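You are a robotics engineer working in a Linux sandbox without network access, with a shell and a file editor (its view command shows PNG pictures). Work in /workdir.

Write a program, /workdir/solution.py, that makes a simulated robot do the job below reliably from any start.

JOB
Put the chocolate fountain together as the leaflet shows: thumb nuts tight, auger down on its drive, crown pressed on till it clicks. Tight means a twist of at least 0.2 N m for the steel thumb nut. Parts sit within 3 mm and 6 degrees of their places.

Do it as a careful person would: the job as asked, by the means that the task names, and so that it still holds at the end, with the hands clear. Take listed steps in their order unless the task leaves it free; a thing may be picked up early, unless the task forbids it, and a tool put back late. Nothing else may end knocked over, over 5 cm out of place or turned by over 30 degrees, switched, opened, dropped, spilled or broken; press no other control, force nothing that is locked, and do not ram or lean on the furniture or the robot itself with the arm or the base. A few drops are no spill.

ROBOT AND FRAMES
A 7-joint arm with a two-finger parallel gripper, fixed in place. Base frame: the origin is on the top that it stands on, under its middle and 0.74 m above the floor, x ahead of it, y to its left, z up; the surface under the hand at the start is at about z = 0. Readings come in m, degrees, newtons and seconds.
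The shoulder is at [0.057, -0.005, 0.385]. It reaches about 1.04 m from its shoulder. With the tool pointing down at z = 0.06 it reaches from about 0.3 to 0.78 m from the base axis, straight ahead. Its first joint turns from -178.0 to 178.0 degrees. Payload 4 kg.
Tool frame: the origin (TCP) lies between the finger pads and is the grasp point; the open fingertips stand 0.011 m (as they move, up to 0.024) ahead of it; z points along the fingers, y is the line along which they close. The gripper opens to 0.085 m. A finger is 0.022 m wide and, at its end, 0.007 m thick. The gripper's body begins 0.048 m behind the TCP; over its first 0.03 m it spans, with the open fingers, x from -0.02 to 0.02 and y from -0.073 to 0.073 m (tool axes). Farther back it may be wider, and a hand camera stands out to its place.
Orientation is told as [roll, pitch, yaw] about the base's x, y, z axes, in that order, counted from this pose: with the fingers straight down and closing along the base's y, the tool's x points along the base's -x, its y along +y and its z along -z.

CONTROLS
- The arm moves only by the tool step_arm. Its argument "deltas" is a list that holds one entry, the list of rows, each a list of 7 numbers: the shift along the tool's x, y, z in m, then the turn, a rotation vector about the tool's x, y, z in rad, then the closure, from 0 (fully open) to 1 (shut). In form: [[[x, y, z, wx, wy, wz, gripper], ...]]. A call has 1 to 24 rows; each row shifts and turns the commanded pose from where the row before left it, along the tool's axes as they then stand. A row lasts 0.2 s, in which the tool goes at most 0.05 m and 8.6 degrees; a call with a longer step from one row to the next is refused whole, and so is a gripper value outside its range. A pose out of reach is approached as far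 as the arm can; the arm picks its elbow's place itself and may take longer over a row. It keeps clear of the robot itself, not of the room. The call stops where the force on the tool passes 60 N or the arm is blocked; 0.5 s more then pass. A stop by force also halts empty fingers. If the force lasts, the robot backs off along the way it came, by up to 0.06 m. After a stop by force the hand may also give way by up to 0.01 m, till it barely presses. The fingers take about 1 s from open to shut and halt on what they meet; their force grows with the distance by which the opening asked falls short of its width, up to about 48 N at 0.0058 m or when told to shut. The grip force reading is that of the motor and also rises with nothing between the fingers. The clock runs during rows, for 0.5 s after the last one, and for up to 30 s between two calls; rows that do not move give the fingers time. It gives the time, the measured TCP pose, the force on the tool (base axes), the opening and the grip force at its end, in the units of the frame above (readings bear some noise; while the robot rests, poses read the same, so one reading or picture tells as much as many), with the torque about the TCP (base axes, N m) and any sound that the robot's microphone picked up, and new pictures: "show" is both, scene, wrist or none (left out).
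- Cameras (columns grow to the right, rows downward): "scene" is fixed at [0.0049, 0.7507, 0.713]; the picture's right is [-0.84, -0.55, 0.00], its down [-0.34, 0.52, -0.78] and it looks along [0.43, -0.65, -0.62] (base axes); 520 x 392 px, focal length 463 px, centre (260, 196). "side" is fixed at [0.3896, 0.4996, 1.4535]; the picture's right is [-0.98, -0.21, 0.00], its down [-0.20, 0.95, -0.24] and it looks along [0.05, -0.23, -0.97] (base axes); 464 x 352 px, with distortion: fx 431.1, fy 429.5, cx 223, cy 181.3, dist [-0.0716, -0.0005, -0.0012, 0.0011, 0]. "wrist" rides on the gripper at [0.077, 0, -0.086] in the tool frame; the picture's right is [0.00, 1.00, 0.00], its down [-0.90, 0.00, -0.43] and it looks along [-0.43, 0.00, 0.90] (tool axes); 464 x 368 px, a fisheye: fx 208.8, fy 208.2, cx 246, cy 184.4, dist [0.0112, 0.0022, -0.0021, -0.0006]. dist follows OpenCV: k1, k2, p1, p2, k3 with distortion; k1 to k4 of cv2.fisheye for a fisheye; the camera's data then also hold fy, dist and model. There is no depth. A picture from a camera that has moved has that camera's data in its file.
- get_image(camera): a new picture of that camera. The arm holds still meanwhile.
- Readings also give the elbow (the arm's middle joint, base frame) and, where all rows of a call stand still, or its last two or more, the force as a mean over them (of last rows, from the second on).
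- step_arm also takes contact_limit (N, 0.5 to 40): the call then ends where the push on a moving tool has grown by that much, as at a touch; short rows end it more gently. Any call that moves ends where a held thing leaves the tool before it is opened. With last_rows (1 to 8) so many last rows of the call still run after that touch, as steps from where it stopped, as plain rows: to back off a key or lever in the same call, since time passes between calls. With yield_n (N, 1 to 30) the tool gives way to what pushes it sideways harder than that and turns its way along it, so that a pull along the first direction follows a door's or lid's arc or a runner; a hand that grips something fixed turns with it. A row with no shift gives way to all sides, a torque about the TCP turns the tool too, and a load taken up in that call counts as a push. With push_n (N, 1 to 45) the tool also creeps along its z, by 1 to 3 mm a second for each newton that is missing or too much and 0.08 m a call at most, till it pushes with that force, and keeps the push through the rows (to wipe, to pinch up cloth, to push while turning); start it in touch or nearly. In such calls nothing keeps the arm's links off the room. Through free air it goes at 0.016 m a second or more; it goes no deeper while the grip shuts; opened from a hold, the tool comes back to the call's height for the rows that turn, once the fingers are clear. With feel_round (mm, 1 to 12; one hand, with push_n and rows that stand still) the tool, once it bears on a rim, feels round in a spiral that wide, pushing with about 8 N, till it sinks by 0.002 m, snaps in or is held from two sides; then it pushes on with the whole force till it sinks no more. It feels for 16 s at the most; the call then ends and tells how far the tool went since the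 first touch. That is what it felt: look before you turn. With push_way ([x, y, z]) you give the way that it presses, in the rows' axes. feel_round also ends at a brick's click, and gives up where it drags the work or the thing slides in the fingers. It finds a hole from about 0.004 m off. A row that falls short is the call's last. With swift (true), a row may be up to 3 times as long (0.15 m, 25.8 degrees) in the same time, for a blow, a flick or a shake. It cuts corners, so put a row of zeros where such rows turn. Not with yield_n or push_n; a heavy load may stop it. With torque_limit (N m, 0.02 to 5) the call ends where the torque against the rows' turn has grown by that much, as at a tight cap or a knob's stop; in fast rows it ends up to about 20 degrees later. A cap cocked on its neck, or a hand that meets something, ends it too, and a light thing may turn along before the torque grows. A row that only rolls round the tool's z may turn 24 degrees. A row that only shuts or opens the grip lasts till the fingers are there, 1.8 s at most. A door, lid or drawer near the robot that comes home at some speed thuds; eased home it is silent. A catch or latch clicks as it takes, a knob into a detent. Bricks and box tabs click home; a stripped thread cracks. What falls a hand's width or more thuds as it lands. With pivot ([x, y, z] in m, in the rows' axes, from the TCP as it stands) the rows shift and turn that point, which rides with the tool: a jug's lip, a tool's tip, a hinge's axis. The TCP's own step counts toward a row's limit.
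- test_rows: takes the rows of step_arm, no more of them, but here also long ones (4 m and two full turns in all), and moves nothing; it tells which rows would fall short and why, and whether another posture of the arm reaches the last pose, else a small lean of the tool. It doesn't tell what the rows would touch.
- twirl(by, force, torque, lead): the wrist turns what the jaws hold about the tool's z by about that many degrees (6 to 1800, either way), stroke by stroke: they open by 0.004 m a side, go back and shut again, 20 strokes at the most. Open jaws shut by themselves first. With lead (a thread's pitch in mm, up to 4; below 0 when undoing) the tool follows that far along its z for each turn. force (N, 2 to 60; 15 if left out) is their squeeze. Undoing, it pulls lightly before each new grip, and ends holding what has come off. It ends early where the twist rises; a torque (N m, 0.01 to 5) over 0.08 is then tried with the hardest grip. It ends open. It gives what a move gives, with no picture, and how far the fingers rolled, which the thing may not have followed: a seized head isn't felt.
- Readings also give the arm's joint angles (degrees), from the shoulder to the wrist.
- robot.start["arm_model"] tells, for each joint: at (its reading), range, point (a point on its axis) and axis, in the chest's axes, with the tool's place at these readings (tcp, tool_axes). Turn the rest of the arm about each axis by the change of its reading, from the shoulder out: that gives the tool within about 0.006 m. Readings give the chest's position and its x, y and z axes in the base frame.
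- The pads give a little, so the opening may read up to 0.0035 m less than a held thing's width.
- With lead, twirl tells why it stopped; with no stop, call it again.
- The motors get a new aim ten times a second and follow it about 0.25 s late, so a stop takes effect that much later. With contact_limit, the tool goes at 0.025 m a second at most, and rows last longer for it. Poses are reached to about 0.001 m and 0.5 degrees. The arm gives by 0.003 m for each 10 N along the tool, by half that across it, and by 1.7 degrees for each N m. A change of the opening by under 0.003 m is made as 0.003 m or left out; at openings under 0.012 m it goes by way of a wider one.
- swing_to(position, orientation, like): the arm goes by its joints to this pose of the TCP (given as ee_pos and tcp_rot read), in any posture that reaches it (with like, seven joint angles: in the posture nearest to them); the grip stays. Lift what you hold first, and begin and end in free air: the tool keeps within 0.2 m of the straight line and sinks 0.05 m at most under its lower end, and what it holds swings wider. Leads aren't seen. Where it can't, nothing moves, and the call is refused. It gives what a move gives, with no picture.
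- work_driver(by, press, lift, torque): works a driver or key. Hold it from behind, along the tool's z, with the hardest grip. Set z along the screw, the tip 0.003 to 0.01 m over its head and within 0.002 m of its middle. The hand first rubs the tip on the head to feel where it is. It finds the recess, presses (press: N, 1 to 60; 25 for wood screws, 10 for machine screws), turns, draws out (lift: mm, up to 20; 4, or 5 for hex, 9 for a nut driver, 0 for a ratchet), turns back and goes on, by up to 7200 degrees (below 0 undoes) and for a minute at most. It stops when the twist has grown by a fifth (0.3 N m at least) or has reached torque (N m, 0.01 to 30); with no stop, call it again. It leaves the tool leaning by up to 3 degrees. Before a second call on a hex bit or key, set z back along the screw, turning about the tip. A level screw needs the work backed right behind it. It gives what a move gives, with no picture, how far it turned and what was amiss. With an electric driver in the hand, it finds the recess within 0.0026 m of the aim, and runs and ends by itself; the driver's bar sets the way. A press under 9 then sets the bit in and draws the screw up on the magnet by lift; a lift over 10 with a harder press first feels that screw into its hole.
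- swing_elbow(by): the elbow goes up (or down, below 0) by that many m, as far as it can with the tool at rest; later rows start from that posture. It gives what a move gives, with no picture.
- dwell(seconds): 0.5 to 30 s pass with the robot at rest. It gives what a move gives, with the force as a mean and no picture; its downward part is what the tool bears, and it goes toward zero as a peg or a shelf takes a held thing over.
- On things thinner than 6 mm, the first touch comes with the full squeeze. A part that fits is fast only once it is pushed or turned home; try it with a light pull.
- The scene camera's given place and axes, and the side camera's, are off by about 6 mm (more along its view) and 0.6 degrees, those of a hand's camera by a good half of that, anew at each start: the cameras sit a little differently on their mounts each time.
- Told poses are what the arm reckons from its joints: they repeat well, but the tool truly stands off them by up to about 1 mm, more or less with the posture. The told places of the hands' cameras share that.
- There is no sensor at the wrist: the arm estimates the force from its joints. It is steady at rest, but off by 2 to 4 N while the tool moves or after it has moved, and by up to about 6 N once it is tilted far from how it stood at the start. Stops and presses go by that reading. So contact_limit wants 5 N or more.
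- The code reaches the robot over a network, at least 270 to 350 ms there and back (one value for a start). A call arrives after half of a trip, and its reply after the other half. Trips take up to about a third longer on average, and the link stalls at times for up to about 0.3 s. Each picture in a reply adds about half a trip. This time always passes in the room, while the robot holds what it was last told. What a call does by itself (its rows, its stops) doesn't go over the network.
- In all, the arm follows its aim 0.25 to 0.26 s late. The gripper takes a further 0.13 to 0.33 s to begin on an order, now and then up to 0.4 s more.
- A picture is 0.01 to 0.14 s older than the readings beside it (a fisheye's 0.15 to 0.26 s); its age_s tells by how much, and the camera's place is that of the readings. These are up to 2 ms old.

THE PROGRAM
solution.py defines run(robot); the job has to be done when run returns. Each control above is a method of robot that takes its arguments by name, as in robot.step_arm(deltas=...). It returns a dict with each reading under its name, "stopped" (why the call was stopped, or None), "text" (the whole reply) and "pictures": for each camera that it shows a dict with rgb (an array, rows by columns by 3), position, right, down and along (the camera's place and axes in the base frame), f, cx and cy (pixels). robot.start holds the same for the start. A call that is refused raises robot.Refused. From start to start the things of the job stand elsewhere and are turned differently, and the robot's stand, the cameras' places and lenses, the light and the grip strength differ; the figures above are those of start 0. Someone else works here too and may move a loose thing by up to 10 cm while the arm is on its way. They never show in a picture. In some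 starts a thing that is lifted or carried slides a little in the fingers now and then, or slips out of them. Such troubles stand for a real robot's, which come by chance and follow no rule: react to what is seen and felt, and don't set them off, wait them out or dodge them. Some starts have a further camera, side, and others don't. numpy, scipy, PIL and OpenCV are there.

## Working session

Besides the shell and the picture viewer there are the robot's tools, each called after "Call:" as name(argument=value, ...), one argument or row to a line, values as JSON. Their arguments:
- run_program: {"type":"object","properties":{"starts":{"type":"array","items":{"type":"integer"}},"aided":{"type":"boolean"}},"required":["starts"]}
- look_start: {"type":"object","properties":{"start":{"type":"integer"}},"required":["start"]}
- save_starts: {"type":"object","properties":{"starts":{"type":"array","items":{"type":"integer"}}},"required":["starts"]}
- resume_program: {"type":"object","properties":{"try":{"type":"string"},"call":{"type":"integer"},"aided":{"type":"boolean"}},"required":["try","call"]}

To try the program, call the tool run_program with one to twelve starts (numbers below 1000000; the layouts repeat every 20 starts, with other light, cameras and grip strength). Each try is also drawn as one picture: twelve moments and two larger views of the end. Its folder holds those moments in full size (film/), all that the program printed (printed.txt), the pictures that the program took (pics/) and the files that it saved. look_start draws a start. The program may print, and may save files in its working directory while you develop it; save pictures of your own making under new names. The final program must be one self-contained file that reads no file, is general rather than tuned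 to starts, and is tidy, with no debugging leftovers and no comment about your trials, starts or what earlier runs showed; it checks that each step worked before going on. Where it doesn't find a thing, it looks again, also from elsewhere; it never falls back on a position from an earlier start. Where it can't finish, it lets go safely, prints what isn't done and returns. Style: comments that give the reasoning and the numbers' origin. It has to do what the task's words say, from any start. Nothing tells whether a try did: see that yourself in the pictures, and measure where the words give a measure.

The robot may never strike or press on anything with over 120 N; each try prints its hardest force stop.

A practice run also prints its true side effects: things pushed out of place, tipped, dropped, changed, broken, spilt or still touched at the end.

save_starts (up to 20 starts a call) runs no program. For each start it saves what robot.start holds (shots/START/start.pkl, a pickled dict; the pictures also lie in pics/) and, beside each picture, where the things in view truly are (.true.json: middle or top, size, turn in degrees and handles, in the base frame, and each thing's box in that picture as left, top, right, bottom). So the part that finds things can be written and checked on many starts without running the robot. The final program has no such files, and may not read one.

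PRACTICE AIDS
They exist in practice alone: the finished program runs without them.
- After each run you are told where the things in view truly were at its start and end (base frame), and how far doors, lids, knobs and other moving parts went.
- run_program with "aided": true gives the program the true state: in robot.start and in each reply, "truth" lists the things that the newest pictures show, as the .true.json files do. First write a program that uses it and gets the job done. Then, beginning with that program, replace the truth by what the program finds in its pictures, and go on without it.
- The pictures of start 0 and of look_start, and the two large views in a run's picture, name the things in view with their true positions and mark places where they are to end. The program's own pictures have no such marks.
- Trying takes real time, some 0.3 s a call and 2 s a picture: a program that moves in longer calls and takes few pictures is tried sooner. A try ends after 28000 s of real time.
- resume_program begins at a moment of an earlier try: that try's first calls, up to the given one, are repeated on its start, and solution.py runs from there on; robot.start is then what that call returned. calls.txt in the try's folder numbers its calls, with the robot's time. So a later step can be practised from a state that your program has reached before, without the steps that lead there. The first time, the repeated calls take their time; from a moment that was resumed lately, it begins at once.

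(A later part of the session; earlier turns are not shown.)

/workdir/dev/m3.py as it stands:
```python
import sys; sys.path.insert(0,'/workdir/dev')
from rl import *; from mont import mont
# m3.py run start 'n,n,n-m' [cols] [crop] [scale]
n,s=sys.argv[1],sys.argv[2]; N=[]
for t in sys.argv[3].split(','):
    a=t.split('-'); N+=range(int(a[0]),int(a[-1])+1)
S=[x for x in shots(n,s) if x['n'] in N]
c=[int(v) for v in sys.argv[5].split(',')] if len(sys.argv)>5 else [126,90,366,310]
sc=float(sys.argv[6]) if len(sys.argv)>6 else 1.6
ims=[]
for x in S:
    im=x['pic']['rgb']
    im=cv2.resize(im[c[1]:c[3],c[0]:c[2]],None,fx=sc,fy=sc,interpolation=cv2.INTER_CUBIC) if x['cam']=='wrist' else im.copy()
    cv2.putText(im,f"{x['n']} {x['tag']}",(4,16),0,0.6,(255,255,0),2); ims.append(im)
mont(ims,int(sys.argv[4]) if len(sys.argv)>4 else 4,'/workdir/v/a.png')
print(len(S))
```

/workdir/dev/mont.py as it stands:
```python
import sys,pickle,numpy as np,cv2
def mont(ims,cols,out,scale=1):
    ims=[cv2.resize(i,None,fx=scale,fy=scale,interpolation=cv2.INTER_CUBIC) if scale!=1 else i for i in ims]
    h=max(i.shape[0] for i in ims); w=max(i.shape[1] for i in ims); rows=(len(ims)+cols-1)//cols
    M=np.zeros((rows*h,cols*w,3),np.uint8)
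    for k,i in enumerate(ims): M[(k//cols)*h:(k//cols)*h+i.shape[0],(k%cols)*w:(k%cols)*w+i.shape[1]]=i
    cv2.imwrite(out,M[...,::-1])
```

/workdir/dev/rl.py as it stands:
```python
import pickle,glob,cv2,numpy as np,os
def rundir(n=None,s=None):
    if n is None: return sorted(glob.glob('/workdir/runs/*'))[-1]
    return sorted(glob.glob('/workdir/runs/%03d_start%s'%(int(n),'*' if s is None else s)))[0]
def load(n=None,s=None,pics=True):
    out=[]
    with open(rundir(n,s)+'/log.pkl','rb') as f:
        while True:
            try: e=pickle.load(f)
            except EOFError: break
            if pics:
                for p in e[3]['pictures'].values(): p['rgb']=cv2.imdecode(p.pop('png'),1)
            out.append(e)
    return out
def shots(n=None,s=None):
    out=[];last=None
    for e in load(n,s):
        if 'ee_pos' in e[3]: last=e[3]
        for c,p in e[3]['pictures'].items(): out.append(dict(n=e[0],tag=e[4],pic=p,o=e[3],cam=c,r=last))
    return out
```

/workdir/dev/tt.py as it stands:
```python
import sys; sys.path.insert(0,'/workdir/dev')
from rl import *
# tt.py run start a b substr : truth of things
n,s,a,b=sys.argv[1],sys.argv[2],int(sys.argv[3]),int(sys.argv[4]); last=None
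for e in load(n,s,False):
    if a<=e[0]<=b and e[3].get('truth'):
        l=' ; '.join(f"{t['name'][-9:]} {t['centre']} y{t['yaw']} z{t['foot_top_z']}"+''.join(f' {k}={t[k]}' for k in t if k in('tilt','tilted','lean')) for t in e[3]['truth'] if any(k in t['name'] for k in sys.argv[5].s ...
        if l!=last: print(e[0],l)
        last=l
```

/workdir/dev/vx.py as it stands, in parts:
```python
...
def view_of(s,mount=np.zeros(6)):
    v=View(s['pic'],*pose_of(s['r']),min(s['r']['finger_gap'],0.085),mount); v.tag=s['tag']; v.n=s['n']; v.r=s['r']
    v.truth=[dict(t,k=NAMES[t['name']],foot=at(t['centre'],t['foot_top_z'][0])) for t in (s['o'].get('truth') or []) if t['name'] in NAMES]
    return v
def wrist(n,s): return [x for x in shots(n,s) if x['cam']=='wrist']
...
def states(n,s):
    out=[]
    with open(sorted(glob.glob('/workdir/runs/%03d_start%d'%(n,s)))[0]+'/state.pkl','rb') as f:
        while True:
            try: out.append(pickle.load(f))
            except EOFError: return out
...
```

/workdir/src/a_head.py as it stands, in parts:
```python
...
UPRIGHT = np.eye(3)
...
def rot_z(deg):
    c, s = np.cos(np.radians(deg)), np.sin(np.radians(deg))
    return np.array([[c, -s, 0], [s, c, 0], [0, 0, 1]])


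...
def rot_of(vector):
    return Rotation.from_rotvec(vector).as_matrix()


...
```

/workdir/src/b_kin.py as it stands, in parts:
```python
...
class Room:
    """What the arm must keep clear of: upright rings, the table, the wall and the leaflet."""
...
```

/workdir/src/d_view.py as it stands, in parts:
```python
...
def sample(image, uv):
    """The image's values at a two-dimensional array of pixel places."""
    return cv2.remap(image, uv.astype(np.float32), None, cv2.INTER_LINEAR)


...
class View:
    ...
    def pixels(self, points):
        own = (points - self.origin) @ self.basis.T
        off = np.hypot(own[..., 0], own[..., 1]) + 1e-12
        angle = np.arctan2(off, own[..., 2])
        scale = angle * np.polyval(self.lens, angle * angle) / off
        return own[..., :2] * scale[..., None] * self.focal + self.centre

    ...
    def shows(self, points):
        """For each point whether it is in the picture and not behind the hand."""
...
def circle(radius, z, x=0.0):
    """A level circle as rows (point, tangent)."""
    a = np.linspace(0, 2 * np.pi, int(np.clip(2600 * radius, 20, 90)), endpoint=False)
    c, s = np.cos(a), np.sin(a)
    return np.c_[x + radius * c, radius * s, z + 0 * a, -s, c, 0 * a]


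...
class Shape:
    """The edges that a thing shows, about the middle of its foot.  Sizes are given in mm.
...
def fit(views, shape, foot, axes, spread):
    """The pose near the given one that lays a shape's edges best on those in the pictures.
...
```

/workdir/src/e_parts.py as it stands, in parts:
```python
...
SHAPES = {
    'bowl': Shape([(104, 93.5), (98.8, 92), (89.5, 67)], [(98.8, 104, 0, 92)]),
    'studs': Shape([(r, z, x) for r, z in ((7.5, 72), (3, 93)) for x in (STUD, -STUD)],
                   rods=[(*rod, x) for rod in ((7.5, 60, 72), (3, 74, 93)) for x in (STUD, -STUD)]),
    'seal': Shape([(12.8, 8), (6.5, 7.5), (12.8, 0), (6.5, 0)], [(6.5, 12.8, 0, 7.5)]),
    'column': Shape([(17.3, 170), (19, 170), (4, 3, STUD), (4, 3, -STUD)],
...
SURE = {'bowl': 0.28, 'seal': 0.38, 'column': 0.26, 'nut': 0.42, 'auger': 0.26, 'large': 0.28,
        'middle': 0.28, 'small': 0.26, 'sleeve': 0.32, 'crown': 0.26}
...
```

Call:
run_program(
  starts=[41,50,52,47,48,53],
  aided=true,
)

```text
start 41: the program ran to its end; ended at 103 s after 32 calls; force stops 0; side effects: none; picture: runs/028_start41/film.png
truly, at the start (base frame, m): chocolate fountain base middle [0.46, 0.149, 0.047], turned 49.0 degrees; shaft seal middle [0.301, 0.262, 0.024], turned 121.0 degrees; fountain column middle [0.258, 0.295, 0.042], turned 117.0 degrees; fountain auger middle [0.048, 0.308, 0.104], turned 120.0 degrees; large fountain tier middle [0.628, -0.177, 0.025], turned 136.0 degrees; spacer sleeve middle [0.23, 0.222, 0.032], turned 126.0 degrees; middle fountain tier middle [0.614, -0.022, 0.025], turned 136.0 degrees; spacer sleeve middle [0.184, 0.32, 0.032], turned 122.0 degrees; small fountain tier middle [0.747, -0.074, 0.025], turned 136.0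 degrees; fountain crown middle [0.133, 0.368, 0.034], turned 121.0 degrees; steel thumb nut middle [0.281, 0.354, 0.028], turned -5.0 degrees; steel thumb nut middle [0.219, 0.399, 0.028], turned 121.0 degrees
truly, at the end (base frame, m): chocolate fountain base middle [0.46, 0.149, 0.047], turned 49.0 degrees; shaft seal middle [0.301, 0.262, 0.024], turned 121.0 degrees; fountain column middle [0.258, 0.295, 0.042], turned 117.0 degrees; fountain auger middle [0.048, 0.308, 0.104], turned 120.0 degrees; large fountain tier middle [0.628, -0.177, 0.025], turned 136.0 degrees; spacer sleeve middle [0.23, 0.222, 0.032], turned 126.0 degrees; middle fountain tier middle [0.614, -0.022, 0.025], turned 136.0 degrees; spacer sleeve middle [0.184, 0.32, 0.032], turned 122.0 degrees; small fountain tier middle [0.747, -0.074, 0.025], turned 136.0 degrees; fountain crown middle [0.133, 0.368, 0.034], turned 121.0 degrees; steel thumb nut middle [0.281, 0.354, 0.028], turned -5.0 degrees; steel thumb nut middle [0.219, 0.399, 0.028], turned 121.0 degrees; fountain parts board middle [0.17, 0.288, 0.01], turned 121.0 degrees
Stopped: the crown is not to be found.  Not fitted: seal, column, nut 1, nut 2, auger, large, sleeve 1, middle, sleeve 2, small, crown

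start 50: the program ran to its end; ended at 1055 s after 418 calls; force stops 0; side effects: none; picture: runs/028_start50/film.png
truly, at the start (base frame, m): chocolate fountain base middle [0.418, -0.123, 0.047], turned -3.0 degrees; shaft seal middle [0.423, 0.112, 0.024], turned 88.0 degrees; fountain column middle [0.229, 0.162, 0.105], turned 88.0 degrees; fountain auger middle [0.233, 0.287, 0.104], turned 88.0 degrees; large fountain tier middle [0.351, -0.449, 0.025], turned 92.0 degrees; spacer sleeve middle [0.333, 0.116, 0.032], turned 88.0 degrees; middle fountain tier middle [0.449, -0.327, 0.025], turned 92.0 degrees; spacer sleeve middle [0.336, 0.204, 0.032], turned 88.0 degrees; small fountain tier middle [0.508, -0.457, 0.025], turned 92.0 degrees; fountain crown middle [0.338, 0.292, 0.034], turned 88.0 degrees; steel thumb nut middle [0.425, 0.192, 0.028], turned 88.0 degrees; steel thumb nut middle [0.428, 0.272, 0.028], turned 88.0 degrees; fountain parts board middle [0.326, 0.205, 0.01], turned 88.0 degrees
truly, at the end (base frame, m): chocolate fountain base middle [0.419, -0.123, 0.047], turned -2.0 degrees; shaft seal middle [0.419, -0.123, 0.064], turned 43.0 degrees; fountain column middle [0.418, -0.123, 0.157], turned -3.0 degrees; fountain auger middle [0.276, 0.19, 0.042], turned -138.0 degrees; large fountain tier middle [0.351, -0.449, 0.025], turned 92.0 degrees; spacer sleeve middle [0.333, 0.116, 0.032], turned 88.0 degrees; middle fountain tier middle [0.449, -0.327, 0.025], turned 92.0 degrees; spacer sleeve middle [0.337, 0.203, 0.032], turned 89.0 degrees; small fountain tier middle [0.508, -0.457, 0.025], turned 92.0 degrees; fountain crown middle [0.338, 0.292, 0.034], turned 88.0 degrees; steel thumb nut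 middle [0.367, -0.121, 0.083], turned -45.0 degrees; steel thumb nut middle [0.47, -0.125, 0.083], turned -45.0 degrees; fountain parts board middle [0.326, 0.205, 0.01], turned 88.0 degrees
nut 1: dropped on purpose
auger: dropped on purpose
auger: no grip for it is within reach
auger: no grip for it is within reach
auger: no grip for it is within reach
END too many troubles

start 52: the program ran to its end; ended at 1629 s after 656 calls; force stops 0; side effects: none; picture: runs/028_start52/film.png
truly, at the start (base frame, m): chocolate fountain base middle [0.425, 0.347, 0.047], turned 113.0 degrees; shaft seal middle [0.2, 0.471, 0.024], turned -179.0 degrees; fountain column middle [0.159, 0.275, 0.105], turned -179.0 degrees; fountain auger middle [0.034, 0.273, 0.104], turned -179.0 degrees; large fountain tier middle [0.78, 0.304, 0.025], turned 176.0 degrees; spacer sleeve middle [0.2, 0.381, 0.032], turned -179.0 degrees; middle fountain tier middle [0.67, 0.414, 0.025], turned 176.0 degrees; spacer sleeve middle [0.112, 0.379, 0.032], turned -179.0 degrees; small fountain tier middle [0.805, 0.459, 0.025], turned 176.0 degrees; fountain crown middle [0.024, 0.378, 0.034], turned -179.0 degrees; steel thumb nut middle [0.12, 0.47, 0.028], turned -179.0 degrees; steel thumb nut middle [0.04, 0.468, 0.028], turned -179.0 degrees; fountain parts board middle [0.112, 0.369, 0.01], turned -179.0 degrees
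truly, at the end (base frame, m): chocolate fountain base middle [0.425, 0.347, 0.047], turned 114.0 degrees; fountain column middle [0.426, 0.347, 0.157], turned 114.0 degrees; fountain auger middle [0.425, 0.347, 0.168], turned 28.0 degrees; large fountain tier middle [0.425, 0.347, 0.121], turned -142.0 degrees; spacer sleeve middle [0.425, 0.346, 0.154], turned -163.0 degrees; middle fountain tier middle [0.425, 0.347, 0.164], turned -169.0 degrees; spacer sleeve middle [0.425, 0.347, 0.197], turned 116.0 degrees; small fountain tier middle [0.425, 0.347, 0.207], turned 145.0 degrees; fountain crown middle [0.426, 0.347, 0.246], turned 78.0 degrees; steel thumb nut middle [0.404, 0.394, 0.083], turned -65.0 degrees; steel thumb nut middle [0.446, 0.299, 0.083], turned 145.0 degrees; fountain parts board middle [0.112, 0.369, 0.01], turned -179.0 degrees
seal: not as it was, looking again
nut 1: dropped on purpose
nut 1: it has fallen over, turning it up
nut 1: it has fallen over, turning it up
auger: dropped on purpose
auger: no grip for it is within reach
large: dropped on purpose
sleeve 1: dropped on purpose
small: dropped on purpose
crown: dropped on purpose
The fountain is put together.

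start 47: the program ran to its end; ended at 410 s after 177 calls; force stops 0; side effects: cf nut1 on the floor; picture: runs/028_start47/film.png
truly, at the start (base frame, m): chocolate fountain base middle [0.572, 0.135, 0.047], turned -39.0 degrees; shaft seal middle [0.42, 0.313, 0.024], turned 135.0 degrees; fountain column middle [0.249, 0.208, 0.105], turned 135.0 degrees; fountain auger middle [0.162, 0.297, 0.104], turned 135.0 degrees; large fountain tier middle [0.689, -0.205, 0.025], turned 134.0 degrees; spacer sleeve middle [0.354, 0.251, 0.032], turned 135.0 degrees; middle fountain tier middle [0.679, -0.049, 0.025], turned 134.0 degrees; spacer sleeve middle [0.293, 0.314, 0.032], turned 135.0 degrees; small fountain tier middle [0.811, -0.105, 0.025], turned 134.0 degrees; fountain crown middle [0.231, 0.377, 0.034], turned 135.0 degrees; steel thumb nut middle [0.364, 0.37, 0.028], turned 135.0 degrees; steel thumb nut middle [0.308, 0.427, 0.028], turned 135.0 degrees; fountain leaflet middle [0.372, -0.271, 0.133], turned 143.0 degrees
truly, at the end (base frame, m): chocolate fountain base middle [0.572, 0.135, 0.047], turned -39.0 degrees; shaft seal middle [0.573, 0.135, 0.064], turned 119.0 degrees; fountain column middle [0.573, 0.134, 0.157], turned 140.0 degrees; fountain auger middle [0.162, 0.297, 0.104], turned 135.0 degrees; large fountain tier middle [0.689, -0.205, 0.025], turned 134.0 degrees; spacer sleeve middle [0.354, 0.251, 0.032], turned 135.0 degrees; middle fountain tier middle [0.679, -0.049, 0.025], turned 134.0 degrees; spacer sleeve middle [0.293, 0.314, 0.032], turned 135.0 degrees; small fountain tier middle [0.811, -0.105, 0.025], turned 134.0 degrees; fountain crown middle [0.231, 0.377, 0.034], turned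 135.0 degrees; steel thumb nut middle [0.364, 0.37, 0.028], turned 135.0 degrees; steel thumb nut middle [0.541, 0.076, -0.732], turned -116.0 degrees; fountain parts board middle [0.285, 0.307, 0.01], turned 135.0 degrees
nut 1: the part slipped out of the fingers
nut 1: dropped on purpose
nut 1: the nut is not to be found
nut 1: the nut is not to be found
END too many troubles

start 48: the program ran to its end; ended at 1319 s after 568 calls; force stops 0; side effects: none; picture: runs/028_start48/film.png
truly, at the start (base frame, m): chocolate fountain base middle [0.462, 0.135, 0.047], turned 113.0 degrees; shaft seal middle [0.342, 0.325, 0.024], turned 127.0 degrees; fountain column middle [0.158, 0.244, 0.105], turned 127.0 degrees; fountain auger middle [0.084, 0.344, 0.104], turned 127.0 degrees; large fountain tier middle [0.642, -0.215, 0.025], turned 128.0 degrees; spacer sleeve middle [0.268, 0.273, 0.032], turned 127.0 degrees; middle fountain tier middle [0.649, -0.059, 0.025], turned 128.0 degrees; spacer sleeve middle [0.216, 0.343, 0.032], turned 127.0 degrees; small fountain tier middle [0.774, -0.129, 0.025], turned 128.0 degrees; fountain crown middle [0.163, 0.414, 0.034], turned 127.0 degrees; steel thumb nut middle [0.294, 0.389, 0.028], turned 127.0 degrees; steel thumb nut middle [0.246, 0.453, 0.028], turned 127.0 degrees; fountain parts board middle [0.208, 0.337, 0.01], turned 127.0 degrees
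truly, at the end (base frame, m): chocolate fountain base middle [0.461, 0.135, 0.047], turned 114.0 degrees; shaft seal middle [0.462, 0.135, 0.064], turned 83.0 degrees; fountain column middle [0.462, 0.135, 0.157], turned 114.0 degrees; fountain auger middle [0.461, 0.135, 0.168], turned 30.0 degrees; large fountain tier middle [0.462, 0.135, 0.121], turned 145.0 degrees; spacer sleeve middle [0.461, 0.135, 0.154], turned 118.0 degrees; middle fountain tier middle [0.461, 0.135, 0.164], turned 143.0 degrees; spacer sleeve middle [0.461, 0.135, 0.197], turned 112.0 degrees; small fountain tier middle [0.461, 0.135, 0.207], turned 142.0 degrees; fountain crown middle [0.462, 0.135, 0.246], turned -151.0 degrees; steel thumb nut middle [0.482, 0.087, 0.083], turned -143.0 degrees; steel thumb nut middle [0.44, 0.182, 0.083], turned -96.0 degrees
nut 1: dropped on purpose
auger: dropped on purpose
large: dropped on purpose
sleeve 1: dropped on purpose
small: dropped on purpose
small: not as it was, looking again
crown: dropped on purpose
The fountain is put together.

start 53: the program ran to its end; ended at 435 s after 179 calls; force stops 0; side effects: none; picture: runs/028_start53/film.png
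truly, at the start (base frame, m): chocolate fountain base middle [0.405, 0.106, 0.047], turned 143.0 degrees; shaft seal middle [0.301, 0.359, 0.024], turned 149.0 degrees; fountain column middle [0.163, 0.214, 0.105], turned 149.0 degrees; fountain auger middle [0.056, 0.277, 0.104], turned 149.0 degrees; large fountain tier middle [0.689, -0.223, 0.025], turned 140.0 degrees; spacer sleeve middle [0.254, 0.282, 0.032], turned 149.0 degrees; middle fountain tier middle [0.663, -0.069, 0.025], turned 140.0 degrees; spacer sleeve middle [0.178, 0.327, 0.032], turned 149.0 degrees; small fountain tier middle [0.8, -0.11, 0.025], turned 140.0 degrees; fountain crown middle [0.102, 0.372, 0.034], turned 149.0 degrees; steel thumb nut middle [0.232, 0.4, 0.028], turned 149.0 degrees; steel thumb nut middle [0.164, 0.44, 0.028], turned 149.0 degrees; fountain leaflet middle [0.388, -0.245, 0.133], turned 138.0 degrees; fountain tray middle [0.692, -0.138, 0.006], turned 140.0 degrees
truly, at the end (base frame, m): chocolate fountain base middle [0.405, 0.106, 0.047], turned 143.0 degrees; shaft seal middle [0.405, 0.106, 0.064], turned 105.0 degrees; fountain column middle [0.405, 0.107, 0.157], turned 143.0 degrees; fountain auger middle [0.056, 0.277, 0.104], turned 149.0 degrees; large fountain tier middle [0.689, -0.223, 0.025], turned 140.0 degrees; spacer sleeve middle [0.254, 0.282, 0.032], turned 149.0 degrees; middle fountain tier middle [0.663, -0.069, 0.025], turned 140.0 degrees; spacer sleeve middle [0.178, 0.327, 0.032], turned 149.0 degrees; small fountain tier middle [0.8, -0.11, 0.025], turned 140.0 degrees; fountain crown middle [0.102, 0.372, 0.034], turned 149.0 degrees; steel thumb nut middle [0.232, 0.4, 0.028], turned 149.0 degrees; steel thumb nut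 middle [0.03, 0.548, 0.008], turned 172.0 degrees; fountain parts board middle [0.173, 0.319, 0.01], turned 149.0 degrees
nut 1: dropped on purpose
nut 1: it has slid in the fingers
nut 1: the nut is not to be found
nut 1: the nut is not to be found
END too many troubles
```

```bash
cd /workdir; cat runs/028_start41/dbg.txt | cut -c1-200; echo; awk '$1>=85' runs/028_start53/dbg.txt | cut -c1-200 | head -32; python3 dev/tt.py 28 53 100 150 thumb | sed 's/thumb nut//g' | cut -c1-150
```

```text
20 find column [(92, 27, 0.37), (91, 22, 0.31), (91, -155, 0.26)]
20 found column [184.3 254.4 45.1] [0.9 0.5 -0.0] 0.37
24 spots [('[206.0 245.4 42.8]', '0.04')]
30 spots [('[206.0 241.4 42.8]', '0.04'), ('[-72.0 157.4 22.8]', '0.03')]

87 base [-1.0 -0.5] 0.45
87 seen column [0.1 0.7 -2.3] 0.37
87 == nut 1 184.5
90 there nut 1 [0.0 0.0 0.0] 0.50
90 ends nut 1 0.50 0.21
93 there nut 1 [-0.5 -0.6 0.0] 0.55
93 ends nut 1 0.55 0.23
96 SABOTAGE nut 1 0
97 TROUBLE dropped on purpose
104 spots [('[26.8 552.3 10.6]', '0.07')]
108 find nut 1 [(0, 0, 0.53)]
108 found nut 1 [30.4 549.8 0.0] [0.0 0.0 1.0] 0.53
111 there nut 1 [0.2 -0.2 0.0] 0.63
111 ends nut 1 0.63 0.25
114 there nut 1 [-0.0 0.1 0.0] 0.63
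114 ends nut 1 0.63 0.25
122 hold nut 1 [0.8 -0.1 -3.0] 0.8 tilt 0.2 s 0.46/0.63
122 TROUBLE it has slid in the fingers
138 base moved [-0.2 -0.2] turn -0.6 0.53
145 spots []
152 spots [('[-237.6 427.0 10.6]', '0.02')]
156 find nut 1 []
156 TROUBLE the nut is not to be found
166 base moved [0.3 0.2] turn 0.1 0.53
172 spots []
178 spots []
178 TROUBLE the nut is not to be found
100  [0.232, 0.4, 0.028] y149.0 z[0.02, 0.035] tilt=0 ;  [0.03, 0.549, 0.008] y180.0 z[0.0, 0.015] tilt=0
115  [0.232, 0.4, 0.028] y149.0 z[0.02, 0.035] tilt=0 ;  [0.03, 0.55, 0.008] y180.0 z[0.0, 0.015] tilt=0
117  [0.232, 0.4, 0.028] y149.0 z[0.02, 0.035] tilt=0 ;  [0.031, 0.549, 0.067] y180.0 z[0.06, 0.075] tilt=0
118  [0.232, 0.4, 0.028] y149.0 z[0.02, 0.035] tilt=0 ;  [0.193, 0.653, 0.148] y-159.0 z[0.136, 0.16] tilt=17
119  [0.232, 0.4, 0.028] y149.0 z[0.02, 0.035] tilt=0 ;  [0.358, 0.588, 0.213] y-135.0 z[0.2, 0.227] tilt=22
120  [0.232, 0.4, 0.028] y149.0 z[0.02, 0.035] tilt=0 ;  [0.448, 0.074, 0.278] y-105.0 z[0.27, 0.286] tilt=2
121  [0.232, 0.4, 0.028] y149.0 z[0.02, 0.035] tilt=0 ;  [0.448, 0.074, 0.128] y-104.0 z[0.119, 0.136] tilt=2
122  [0.232, 0.4, 0.028] y149.0 z[0.02, 0.035] tilt=0 ;  [0.448, 0.075, 0.128] y-104.0 z[0.12, 0.136] tilt=2
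123  [0.232, 0.4, 0.028] y149.0 z[0.02, 0.035] tilt=0 ;  [0.448, 0.075, 0.337] y-104.0 z[0.329, 0.345] tilt=2
124  [0.232, 0.4, 0.028] y149.0 z[0.02, 0.035] tilt=0 ;  [0.402, 0.28, 0.205] y28.0 z[0.196, 0.214] tilt=5
125  [0.232, 0.4, 0.028] y149.0 z[0.02, 0.035] tilt=0 ;  [0.029, 0.547, 0.125] y172.0 z[0.117, 0.133] tilt=1
126  [0.232, 0.4, 0.028] y149.0 z[0.02, 0.035] tilt=0 ;  [0.029, 0.548, 0.065] y172.0 z[0.057, 0.073] tilt=2
127  [0.232, 0.4, 0.028] y149.0 z[0.02, 0.035] tilt=0 ;  [0.03, 0.547, 0.027] y172.0 z[0.019, 0.035] tilt=2
128  [0.232, 0.4, 0.028] y149.0 z[0.02, 0.035] tilt=0 ;  [0.03, 0.547, 0.008] y172.0 z[0.0, 0.016] tilt=1
129  [0.232, 0.4, 0.028] y149.0 z[0.02, 0.035] tilt=0 ;  [0.03, 0.548, 0.008] y172.0 z[0.0, 0.015] tilt=0
```

```bash
cd /workdir && python3 dev/m3.py 28 53 '102,104,142,143,144,145,122' 4 0,0,464,368 1.0; cp v/a.png v/b.png; python3 dev/m3.py 28 41 '8-12,18-20,22-30' 5 0,0,464,368 0.8
```

```text
4
7
```

View /workdir/v/b.png

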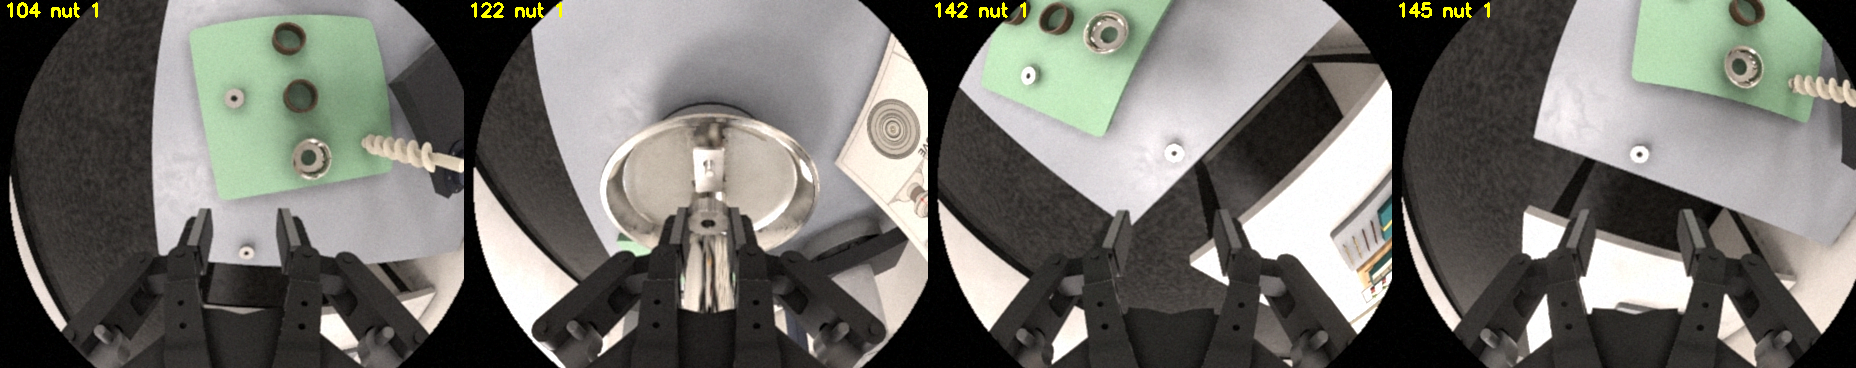

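View /workdir/v/a.png

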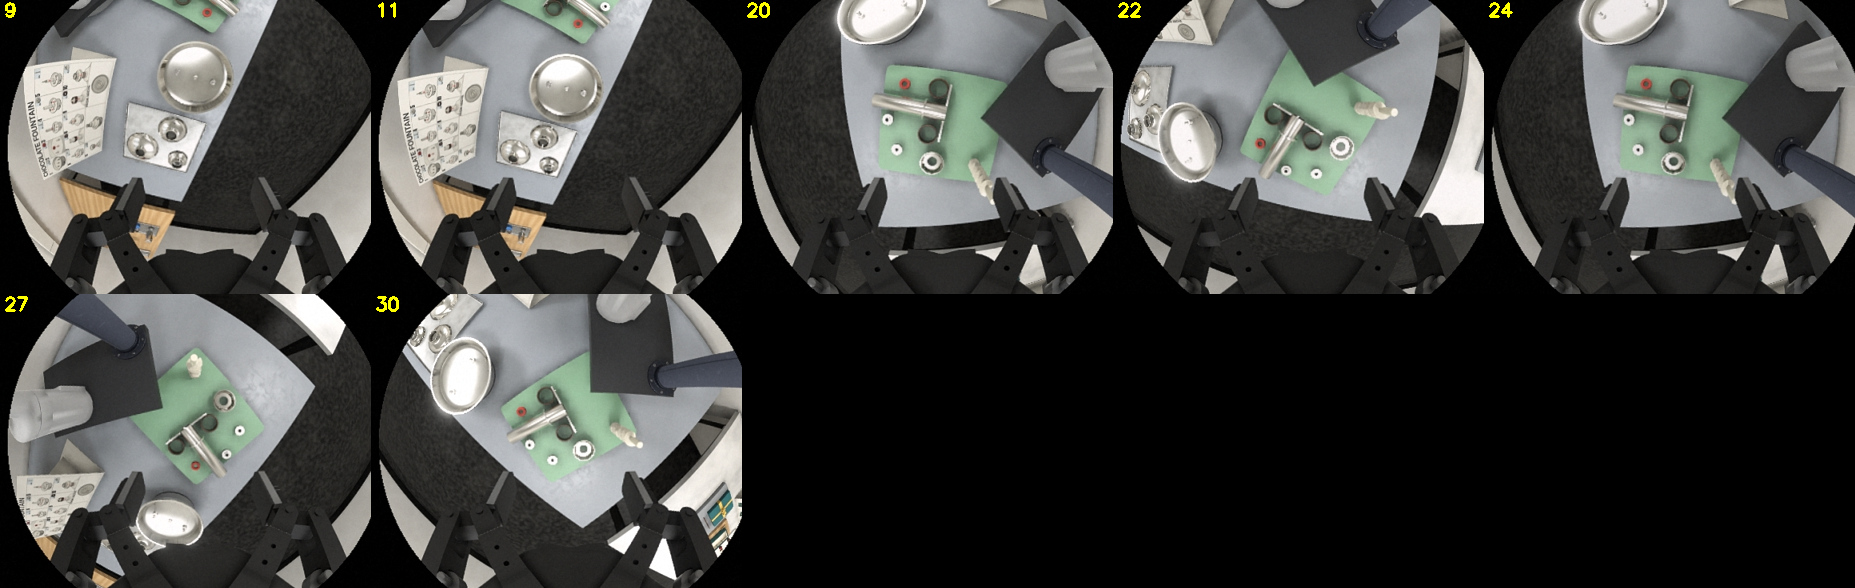

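```bash
cd /workdir && cat dev/replay.py | head -40; cat > dev/t1.py <<'E'
from vx import *
import re
rows={}
for d in sorted(glob.glob('/workdir/runs/02[0-38]_start*')):
    run,s=map(int,re.findall(r'(\d+)_start(\d+)',d)[0])
    W=[x for x in wrist(run,s) if x['n']<12]
    if len(W)<3: continue
    v=view_of(W[1]); line=''
    for t in v.truth:
        if t['k'] not in('seal','sleeve','crown','nut'): continue
        for m in ('seal','sleeve','crown','nut'):
            p=fit([v],SHAPES[m],t['foot'],UPRIGHT,(5,5,0,0,0,0))
            rows.setdefault((t['k'],m),[]).append(p.score)
            if s%20==1 and t['k'] in('sleeve','crown') and m in('sleeve','crown'): line+=' %s/%s %.2f'%(t['k'],m,p.score)
    if line: print(run,s,line)
for k,a in rows.items(): print('true %s model %s'%k,np.round(np.percentile(a,[0,5,50,95,100]),2))
E
cd dev; python3 t1.py
```

```text
exec(open('/workdir/dev/vx.py').read())
import time
class Out(Exception): pass
def truth_of(L):
    T={}
    for e in L[:30]:
        for t in e[3].get('truth') or []:
            if t['name'] in NAMES: T[(NAMES[t['name']],tuple(np.round(t['centre'],2)))]=t
    return T
def replay(run,s,verbose=False):
    L=load(run,s); W=iter(wrist(run,s)[1:])
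    class Rb: start=L[0][3]
    j=Job(Rb); b=j.bench
    def look():
        x=next(W,None)
        if x is None: raise Out
        return view_of(x,b.mount)
    b.look=look; b.look_at=lambda *a,**k: look(); j.arm.shift=lambda *a,**k: None
    return j,L
if __name__=='__main__':
  for s in sys.argv[2:]:
    j,L=replay(int(sys.argv[1]),int(s)); b=j.bench; t0=time.time()
    DBG=lambda *a: print('  ',*a)
    try: b.survey()
    except (Trouble,Out) as e: print(repr(e))
    T=truth_of(L); out=[]
    for k,p in b.things.items():
        c=[t for (n,_),t in T.items() if n==kind(k)]
        out.append('%s %.0f/%.2f'%(k[:3],1000*min([apart(t['centre'],middle_of(k,p)) for t in c],default=9),p.score))
    print(s,*out,'%.0fs'%(time.time()-t0),flush=True)
21 21  sleeve/sleeve 0.36 sleeve/crown 0.21 sleeve/sleeve 0.34 sleeve/crown 0.23 crown/sleeve 0.25 crown/crown 0.28
21 41  sleeve/sleeve 0.36 sleeve/crown 0.23 sleeve/sleeve 0.35 sleeve/crown 0.25 crown/sleeve 0.28 crown/crown 0.36
22 21  sleeve/sleeve 0.37 sleeve/crown 0.21 sleeve/sleeve 0.32 sleeve/crown 0.24 crown/sleeve 0.24 crown/crown 0.30
28 41  sleeve/sleeve 0.37 sleeve/crown 0.23 sleeve/sleeve 0.37 sleeve/crown 0.25 crown/sleeve 0.27 crown/crown 0.34
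true seal model seal [0.49 0.49 0.55 0.58 0.59]
true seal model sleeve [0.14 0.14 0.18 0.21 0.21]
true seal model crown [0.1  0.11 0.14 0.17 0.18]
true seal model nut [0.51 0.53 0.58 0.65 0.66]
true sleeve model seal [0.15 0.17 0.22 0.25 0.25]
true sleeve model sleeve [0.32 0.34 0.45 0.49 0.53]
true sleeve model crown [0.21 0.23 0.31 0.35 0.35]
true sleeve model nut [0.14 0.18 0.23 0.28 0.3 ]
true crown model seal [0.35 0.37 0.4  0.46 0.46]
true crown model sleeve [0.24 0.26 0.32 0.41 0.44]
true crown model crown [0.28 0.3  0.38 0.48 0.5 ]
true crown model nut [0.31 0.32 0.34 0.36 0.39]
true nut model seal [0.46 0.47 0.55 0.66 0.7 ]
true nut model sleeve [0.14 0.15 0.19 0.23 0.24]
true nut model crown [0.12 0.12 0.16 0.19 0.21]
true nut model nut [0.45 0.53 0.63 0.78 0.83]
```

```bash
cd /workdir && cat > dev/t1.py <<'E'
from vx import *
import re
rows={}
for d in sorted(glob.glob('/workdir/runs/02[0238]_start*')):
    run,s=map(int,re.findall(r'(\d+)_start(\d+)',d)[0])
    try: mount=states(run,s)[-1][3]
    except Exception: mount=np.zeros(6)
    W=[x for x in wrist(run,s) if x['n']<30]
    if len(W)<3: continue
    for x in W[1:3]+W[7:9]:
      v=view_of(x,mount)
      for t in v.truth:
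        if t['k'] not in('sleeve','crown','nut','seal') or not v.shows(t['foot'][None])[0]: continue
        for m in ('sleeve','crown','nut'):
            p=fit([v],SHAPES[m],t['foot'],UPRIGHT,(5,5,0,0,0,0))
            if p.score<.85*SURE[m]: continue
            r,z={'sleeve':(.0214,.022),'crown':(.024,.022),'nut':(.009,.015)}[m]
            c=np.median(sample(v.rgb,v.pixels(p.foot+circle(r,z)[None,:,:3]))[0],axis=0)
            rows.setdefault((m,t['k']),[]).append((c.mean(),c.mean()/np.percentile(v.rgb.mean(2),90)))
for k,a in sorted(rows.items()): print('model %s true %s'%k,len(a),np.round(np.percentile(a,[0,5,50,95,100],axis=0).T,2).tolist())
E
cd dev; python3 t1.py
```

```text
model crown true crown 73 [[110.44, 116.44, 153.33, 187.65, 204.42], [0.57, 0.64, 0.79, 0.98, 1.01]]
model crown true nut 6 [[163.74, 163.87, 168.25, 197.16, 199.39], [0.85, 0.85, 0.85, 0.94, 0.94]]
model crown true sleeve 139 [[56.26, 83.74, 108.25, 129.9, 145.28], [0.37, 0.43, 0.57, 0.65, 0.77]]
model nut true crown 8 [[98.07, 99.36, 103.39, 117.19, 122.58], [0.48, 0.49, 0.51, 0.69, 0.76]]
model nut true nut 146 [[160.21, 193.92, 242.66, 254.56, 254.88], [1.0, 1.1, 1.23, 1.37, 1.46]]
model nut true seal 71 [[94.53, 101.82, 118.53, 139.47, 147.72], [0.55, 0.56, 0.62, 0.71, 0.71]]
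model nut true sleeve 4 [[96.95, 97.25, 101.35, 103.78, 103.79], [0.46, 0.46, 0.49, 0.52, 0.52]]
model sleeve true crown 62 [[89.92, 129.45, 179.43, 222.06, 229.3], [0.59, 0.69, 0.95, 1.1, 1.14]]
model sleeve true sleeve 146 [[70.01, 73.11, 88.36, 108.38, 114.84], [0.37, 0.41, 0.45, 0.55, 0.57]]
```

```bash
cd /workdir && for s in 50 52 48; do echo "-- $s"; sed -n '/== auger/,/== large/p' runs/028_start$s/dbg.txt | cut -c1-170 | head -24; done; python3 dev/tt.py 28 47 84 105 thumb | sed 's/thumb nut//g' | cut -c1-150; cat runs/02[2-8]*/dbg.txt | grep 'hold nut' | awk '{print $7}' | tr -d ']' | sort -n | tr '\n' ' '; echo; cat runs/02[2-8]*/dbg.txt | grep 'hold col' | awk '{print $6}' | tr -d ']' | sort -n | tr '\n' ' '
```

```text
-- 50
364 == auger 906.3
371 base moved [0.1 0.0] turn 0.0 0.47
375 there auger [-0.3 0.8 0.0] 0.46
378 there auger [-1.7 -0.1 0.0] 0.38
382 SABOTAGE auger 1
383 TROUBLE dropped on purpose
390 find auger [(89, -41, 0.32), (89, -38, 0.3)]
390 found auger [200.1 247.8 33.9] [0.8 -0.7 0.0] 0.32
390 TROUBLE no grip for it is within reach
397 base moved [-0.0 0.0] turn 0.0 0.46
404 find auger [(89, -41, 0.32), (89, -38, 0.29), (90, 126, 0.26)]
404 found auger [192.8 256.9 34.0] [0.8 -0.7 0.0] 0.32
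404 TROUBLE no grip for it is within reach
411 base moved [0.2 -0.0] turn 0.0 0.47
418 find auger [(89, -41, 0.33), (90, -37, 0.3), (89, -54, 0.26)]
418 found auger [200.0 251.5 33.9] [0.8 -0.7 0.0] 0.33
418 TROUBLE no grip for it is within reach
-- 52
370 == auger 981.6
376 base moved [-0.6 0.0] turn 0.0 0.51
380 there auger [-0.5 -0.5 0.0] 0.72
383 there auger [-0.1 -0.2 0.0] 0.67
387 SABOTAGE auger 1
388 TROUBLE dropped on purpose
394 find auger [(89, 76, 0.36), (89, 71, 0.33), (89, 73, 0.3), (90, -105, 0.27)]
394 found auger [140.1 229.1 34.1] [0.2 1.0 0.0] 0.36
394 TROUBLE no grip for it is within reach
401 base moved [0.0 0.1] turn 0.0 0.52
407 neighbour gone sleeve 1
407 find auger [(89, 68, 0.37), (89, 74, 0.33), (89, 177, 0.29), (90, 82, 0.28), (90, 175, 0.27)]
407 found auger [114.0 237.3 33.9] [0.4 0.9 0.0] 0.37
410 there auger [14.9 -4.9 0.9] 0.48
413 there auger [-0.6 0.2 0.6] 0.48
420 hold auger [-0.0 0.2 1.7] 0.2 tilt 0.2 s 0.24/0.31
422 hold auger [-0.8 0.9 1.5] 1.2 tilt 0.5 s 0.23/0.31
424 enter auger [0.0 0.0] stop 227.7 [-0.5 0.0 -1.3]
427 down auger stop 7.8 [-0.3 -0.4 1.1]
432 base [0.1 -0.2] 0.41
432 seen auger [3.6 -0.2 8.7] 0.57
440 base [-0.0 -0.2] 0.55
440 seen auger [0.4 -0.4 0.1] 0.67
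440 == large 1183.1
-- 48
302 == auger 804.3
308 base moved [-1.0 0.4] turn 0.0 0.43
312 there auger [0.1 0.9 0.0] 0.60
315 there auger [-0.1 -0.2 0.0] 0.60
318 SABOTAGE auger 0
319 TROUBLE dropped on purpose
327 found auger [83.4 344.3 4.0] [0.0 0.0 1.0] 0.32
330 there auger [0.4 -0.3 0.0] 0.45
333 there auger [-0.0 -0.3 0.0] 0.50
339 hold auger [0.3 0.1 -1.1] 0.3 tilt 0.2 s 0.43/0.44
341 hold auger [0.1 -0.2 -2.3] 0.2 tilt 0.1 s 0.39/0.44
343 enter auger [0.0 0.0] stop 227.7 [1.3 -0.3 1.0]
346 down auger stop 3.9 [1.9 0.3 1.0]
351 base [0.2 -0.0] 0.47
351 seen auger [-0.0 -0.2 -0.4] 0.71
351 == large 918.3
84  [0.364, 0.37, 0.028] y135.0 z[0.02, 0.035] tilt=0 ;  [0.308, 0.427, 0.028] y135.0 z[0.02, 0.035] tilt=0
-3.5 -3.0 -1.4 -1.3 -1.1 -1.0 -0.6 -0.6 -0.5 -0.3 -0.3 -0.2 -0.1 -0.1 -0.1 0.0 0.1 0.1 0.1 0.1 0.2 0.2 0.3 0.4 0.4 0.4 0.4 0.6 0.6 0.6 0.6 0.8 0.8 0.9 
-2.2 -1.5 -0.9 -0.9 -0.8 -0.5 -0.5 -0.4 -0.3 -0.3 -0.3 -0.2 -0.1 0.1 0.1 0.3 0.3 0.3 0.4 0.5 0.6 0.7 0.7 0.9 1.0 1.2 1.3 1.6 
```

```bash
cd /workdir && python3 dev/tt.py 28 47 106 135 thumb | sed 's/thumb nut//g' | cut -c52-150; awk '$1>=100 && $1<135' runs/028_start47/dbg.txt | cut -c1-120; python3 dev/tt.py 28 50 380 392 auger;  python3 dev/tt.py 28 52 385 416 auger; python3 dev/m3.py 28 50 '386-390' 4 0,0,464,368 1.0; cp v/a.png v/b.png; python3 dev/m3.py 28 52 '391-394,407-415' 4 0,0,464,368 1.0
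```

```text
t=0 ;  [0.308, 0.427, 0.028] y135.0 z[0.02, 0.035] tilt=0
t=0 ;  [0.308, 0.427, 0.028] y134.0 z[0.02, 0.035] tilt=0
t=0 ;  [0.309, 0.428, 0.028] y126.0 z[0.02, 0.035] tilt=0
t=0 ;  [0.309, 0.427, 0.028] y126.0 z[0.02, 0.035] tilt=0
100 enter column [-0.0 -1.6] stop 78.3 [-1.1 1.2 -0.5]
101 down column stop 0.2 [0.4 0.6 -1.8]
106 base [0.1 -0.1] 0.44
106 seen column [0.8 -0.6 -2.2] 0.39
106 == nut 1 208.0
109 there nut 1 [0.0 0.3 0.0] 0.54
109 ends nut 1 0.54 0.26
112 there nut 1 [-0.4 -0.5 0.0] 0.55
112 ends nut 1 0.55 0.29
115 TROUBLE the part slipped out of the fingers
122 spots [('[310.2 428.2 30.6]', '0.15')]
127 find nut 1 [(0, 0, 0.5), (180, -90, 0.25)]
127 found nut 1 [309.0 427.2 20.0] [0.0 0.0 1.0] 0.50
130 there nut 1 [-0.2 -0.0 0.0] 0.54
130 ends nut 1 0.54 0.26
133 there nut 1 [0.3 0.2 -0.0] 0.50
133 ends nut 1 0.50 0.24
380 ain auger [0.233, 0.288, 0.104] y88.0 z[0.004, 0.204] tilt=0
381 ain auger [0.233, 0.288, 0.164] y88.0 z[0.064, 0.264] tilt=0
382 ain auger [0.246, 0.276, 0.139] y88.0 z[0.038, 0.241] tilt=7
383 ain auger [0.304, 0.21, 0.059] y60.0 z[0.017, 0.101] tilt=78
384 ain auger [0.276, 0.19, 0.042] y-138.0 z[0.014, 0.069] tilt=84
385 ain auger [0.034, 0.273, 0.104] y-179.0 z[0.004, 0.204] tilt=0
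386 ain auger [0.034, 0.272, 0.164] y-179.0 z[0.064, 0.264] tilt=0
387 ain auger [0.045, 0.286, 0.139] y-180.0 z[0.037, 0.241] tilt=7
388 ain auger [0.085, 0.329, 0.103] y174.0 z[0.012, 0.194] tilt=39
389 ain auger [0.158, 0.328, 0.035] y-17.0 z[0.016, 0.054] tilt=90
414 ain auger [0.159, 0.328, 0.034] y-17.0 z[0.015, 0.054] tilt=90
416 ain auger [0.159, 0.329, 0.095] y-17.0 z[0.075, 0.114] tilt=90
2
6
```

View /workdir/v/b.png

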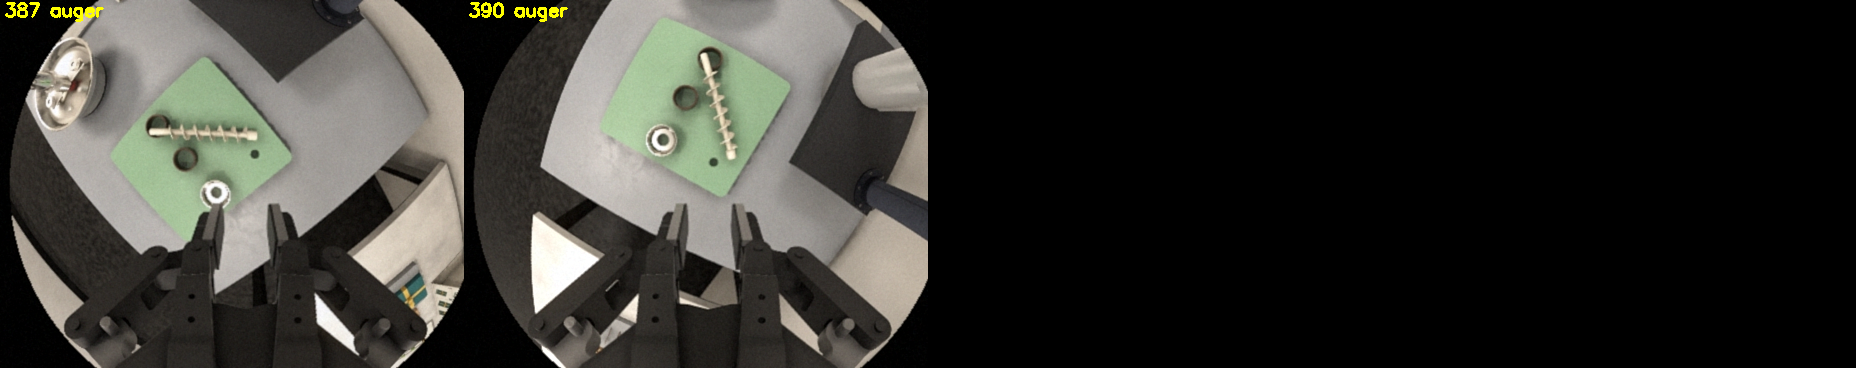

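View /workdir/v/a.png

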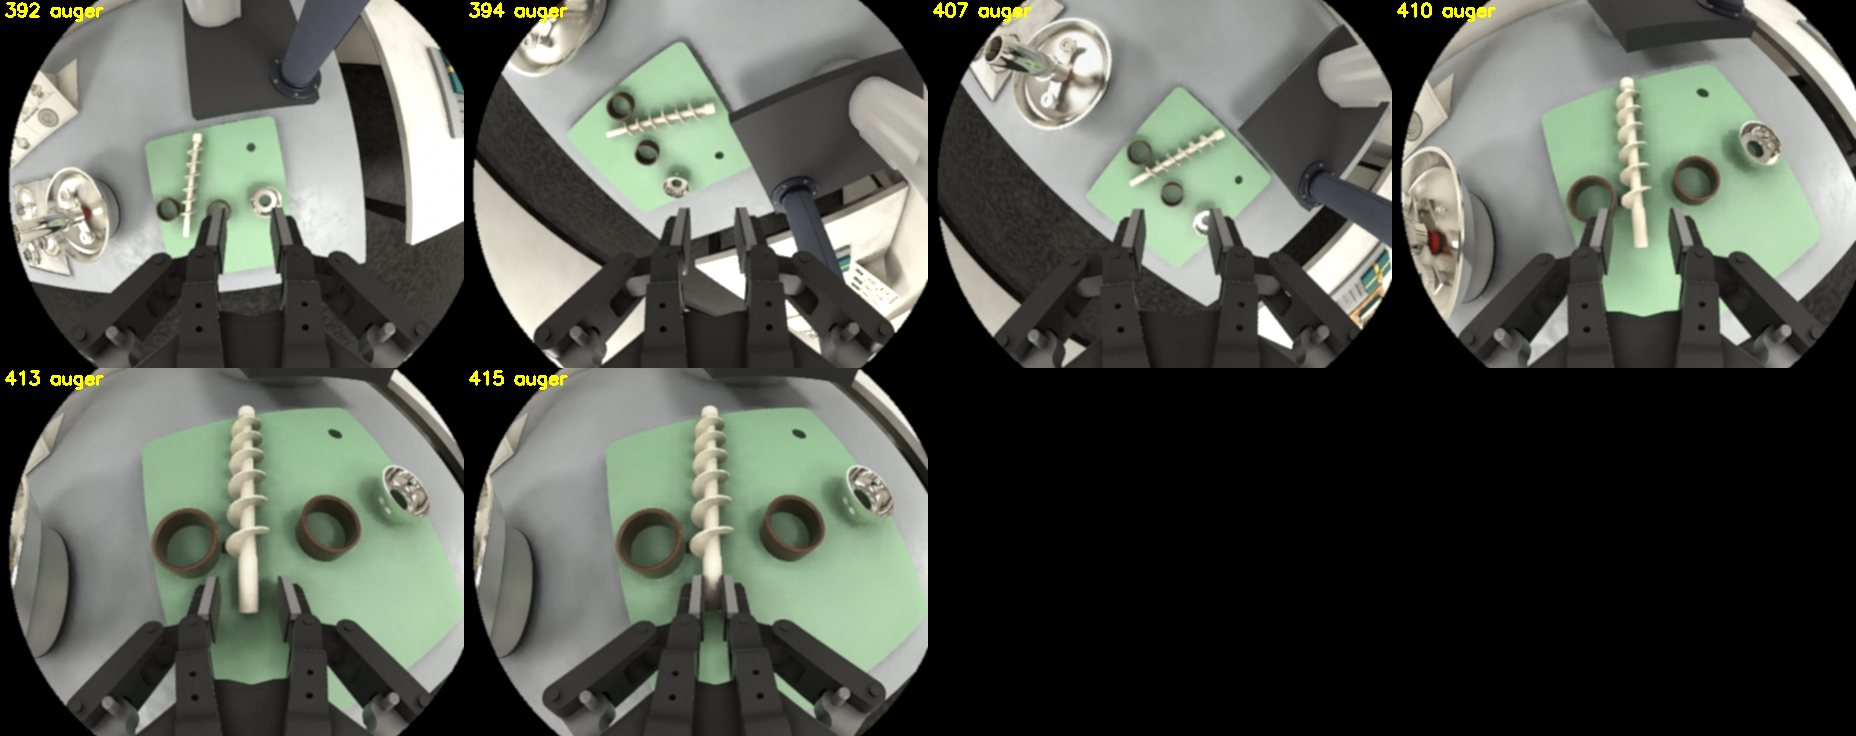

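```bash
cd /workdir && cat > dev/t1.py <<'E'
from vx import *
import time
class A: room=Room()
def model(sock,top): return Shape([(6,200),(sock,0),(sock,top)],[(0,6,0,200),(0,sock,0,top)],[(sock,1,top-1,0)]+[(6,z,z+42,0) for z in (26,70,114,157)])
st=states(28,52)[-7]; W={x['n']:x for x in wrist(28,52)}
V=[view_of(W[n],st[3]) for n in (410,413)]
ax=rot_z(73+90)@rot_of([np.pi/2,0,0]); f=np.array([.159,.328,.034])-.1*ax[:,2]
for sock in (7,8,9,10):
    print(sock,['%.3f'%fit(V,model(sock,top),f,ax,(1,1,2,.3,1,0)).score for top in (14,16,18,20,22,25)])
E
cd dev; python3 t1.py
```

```text
7 ['0.360', '0.351', '0.345', '0.346', '0.340', '0.337']
8 ['0.365', '0.360', '0.349', '0.347', '0.345', '0.338']
9 ['0.367', '0.362', '0.352', '0.350', '0.347', '0.342']
10 ['0.358', '0.357', '0.346', '0.343', '0.341', '0.339']
```

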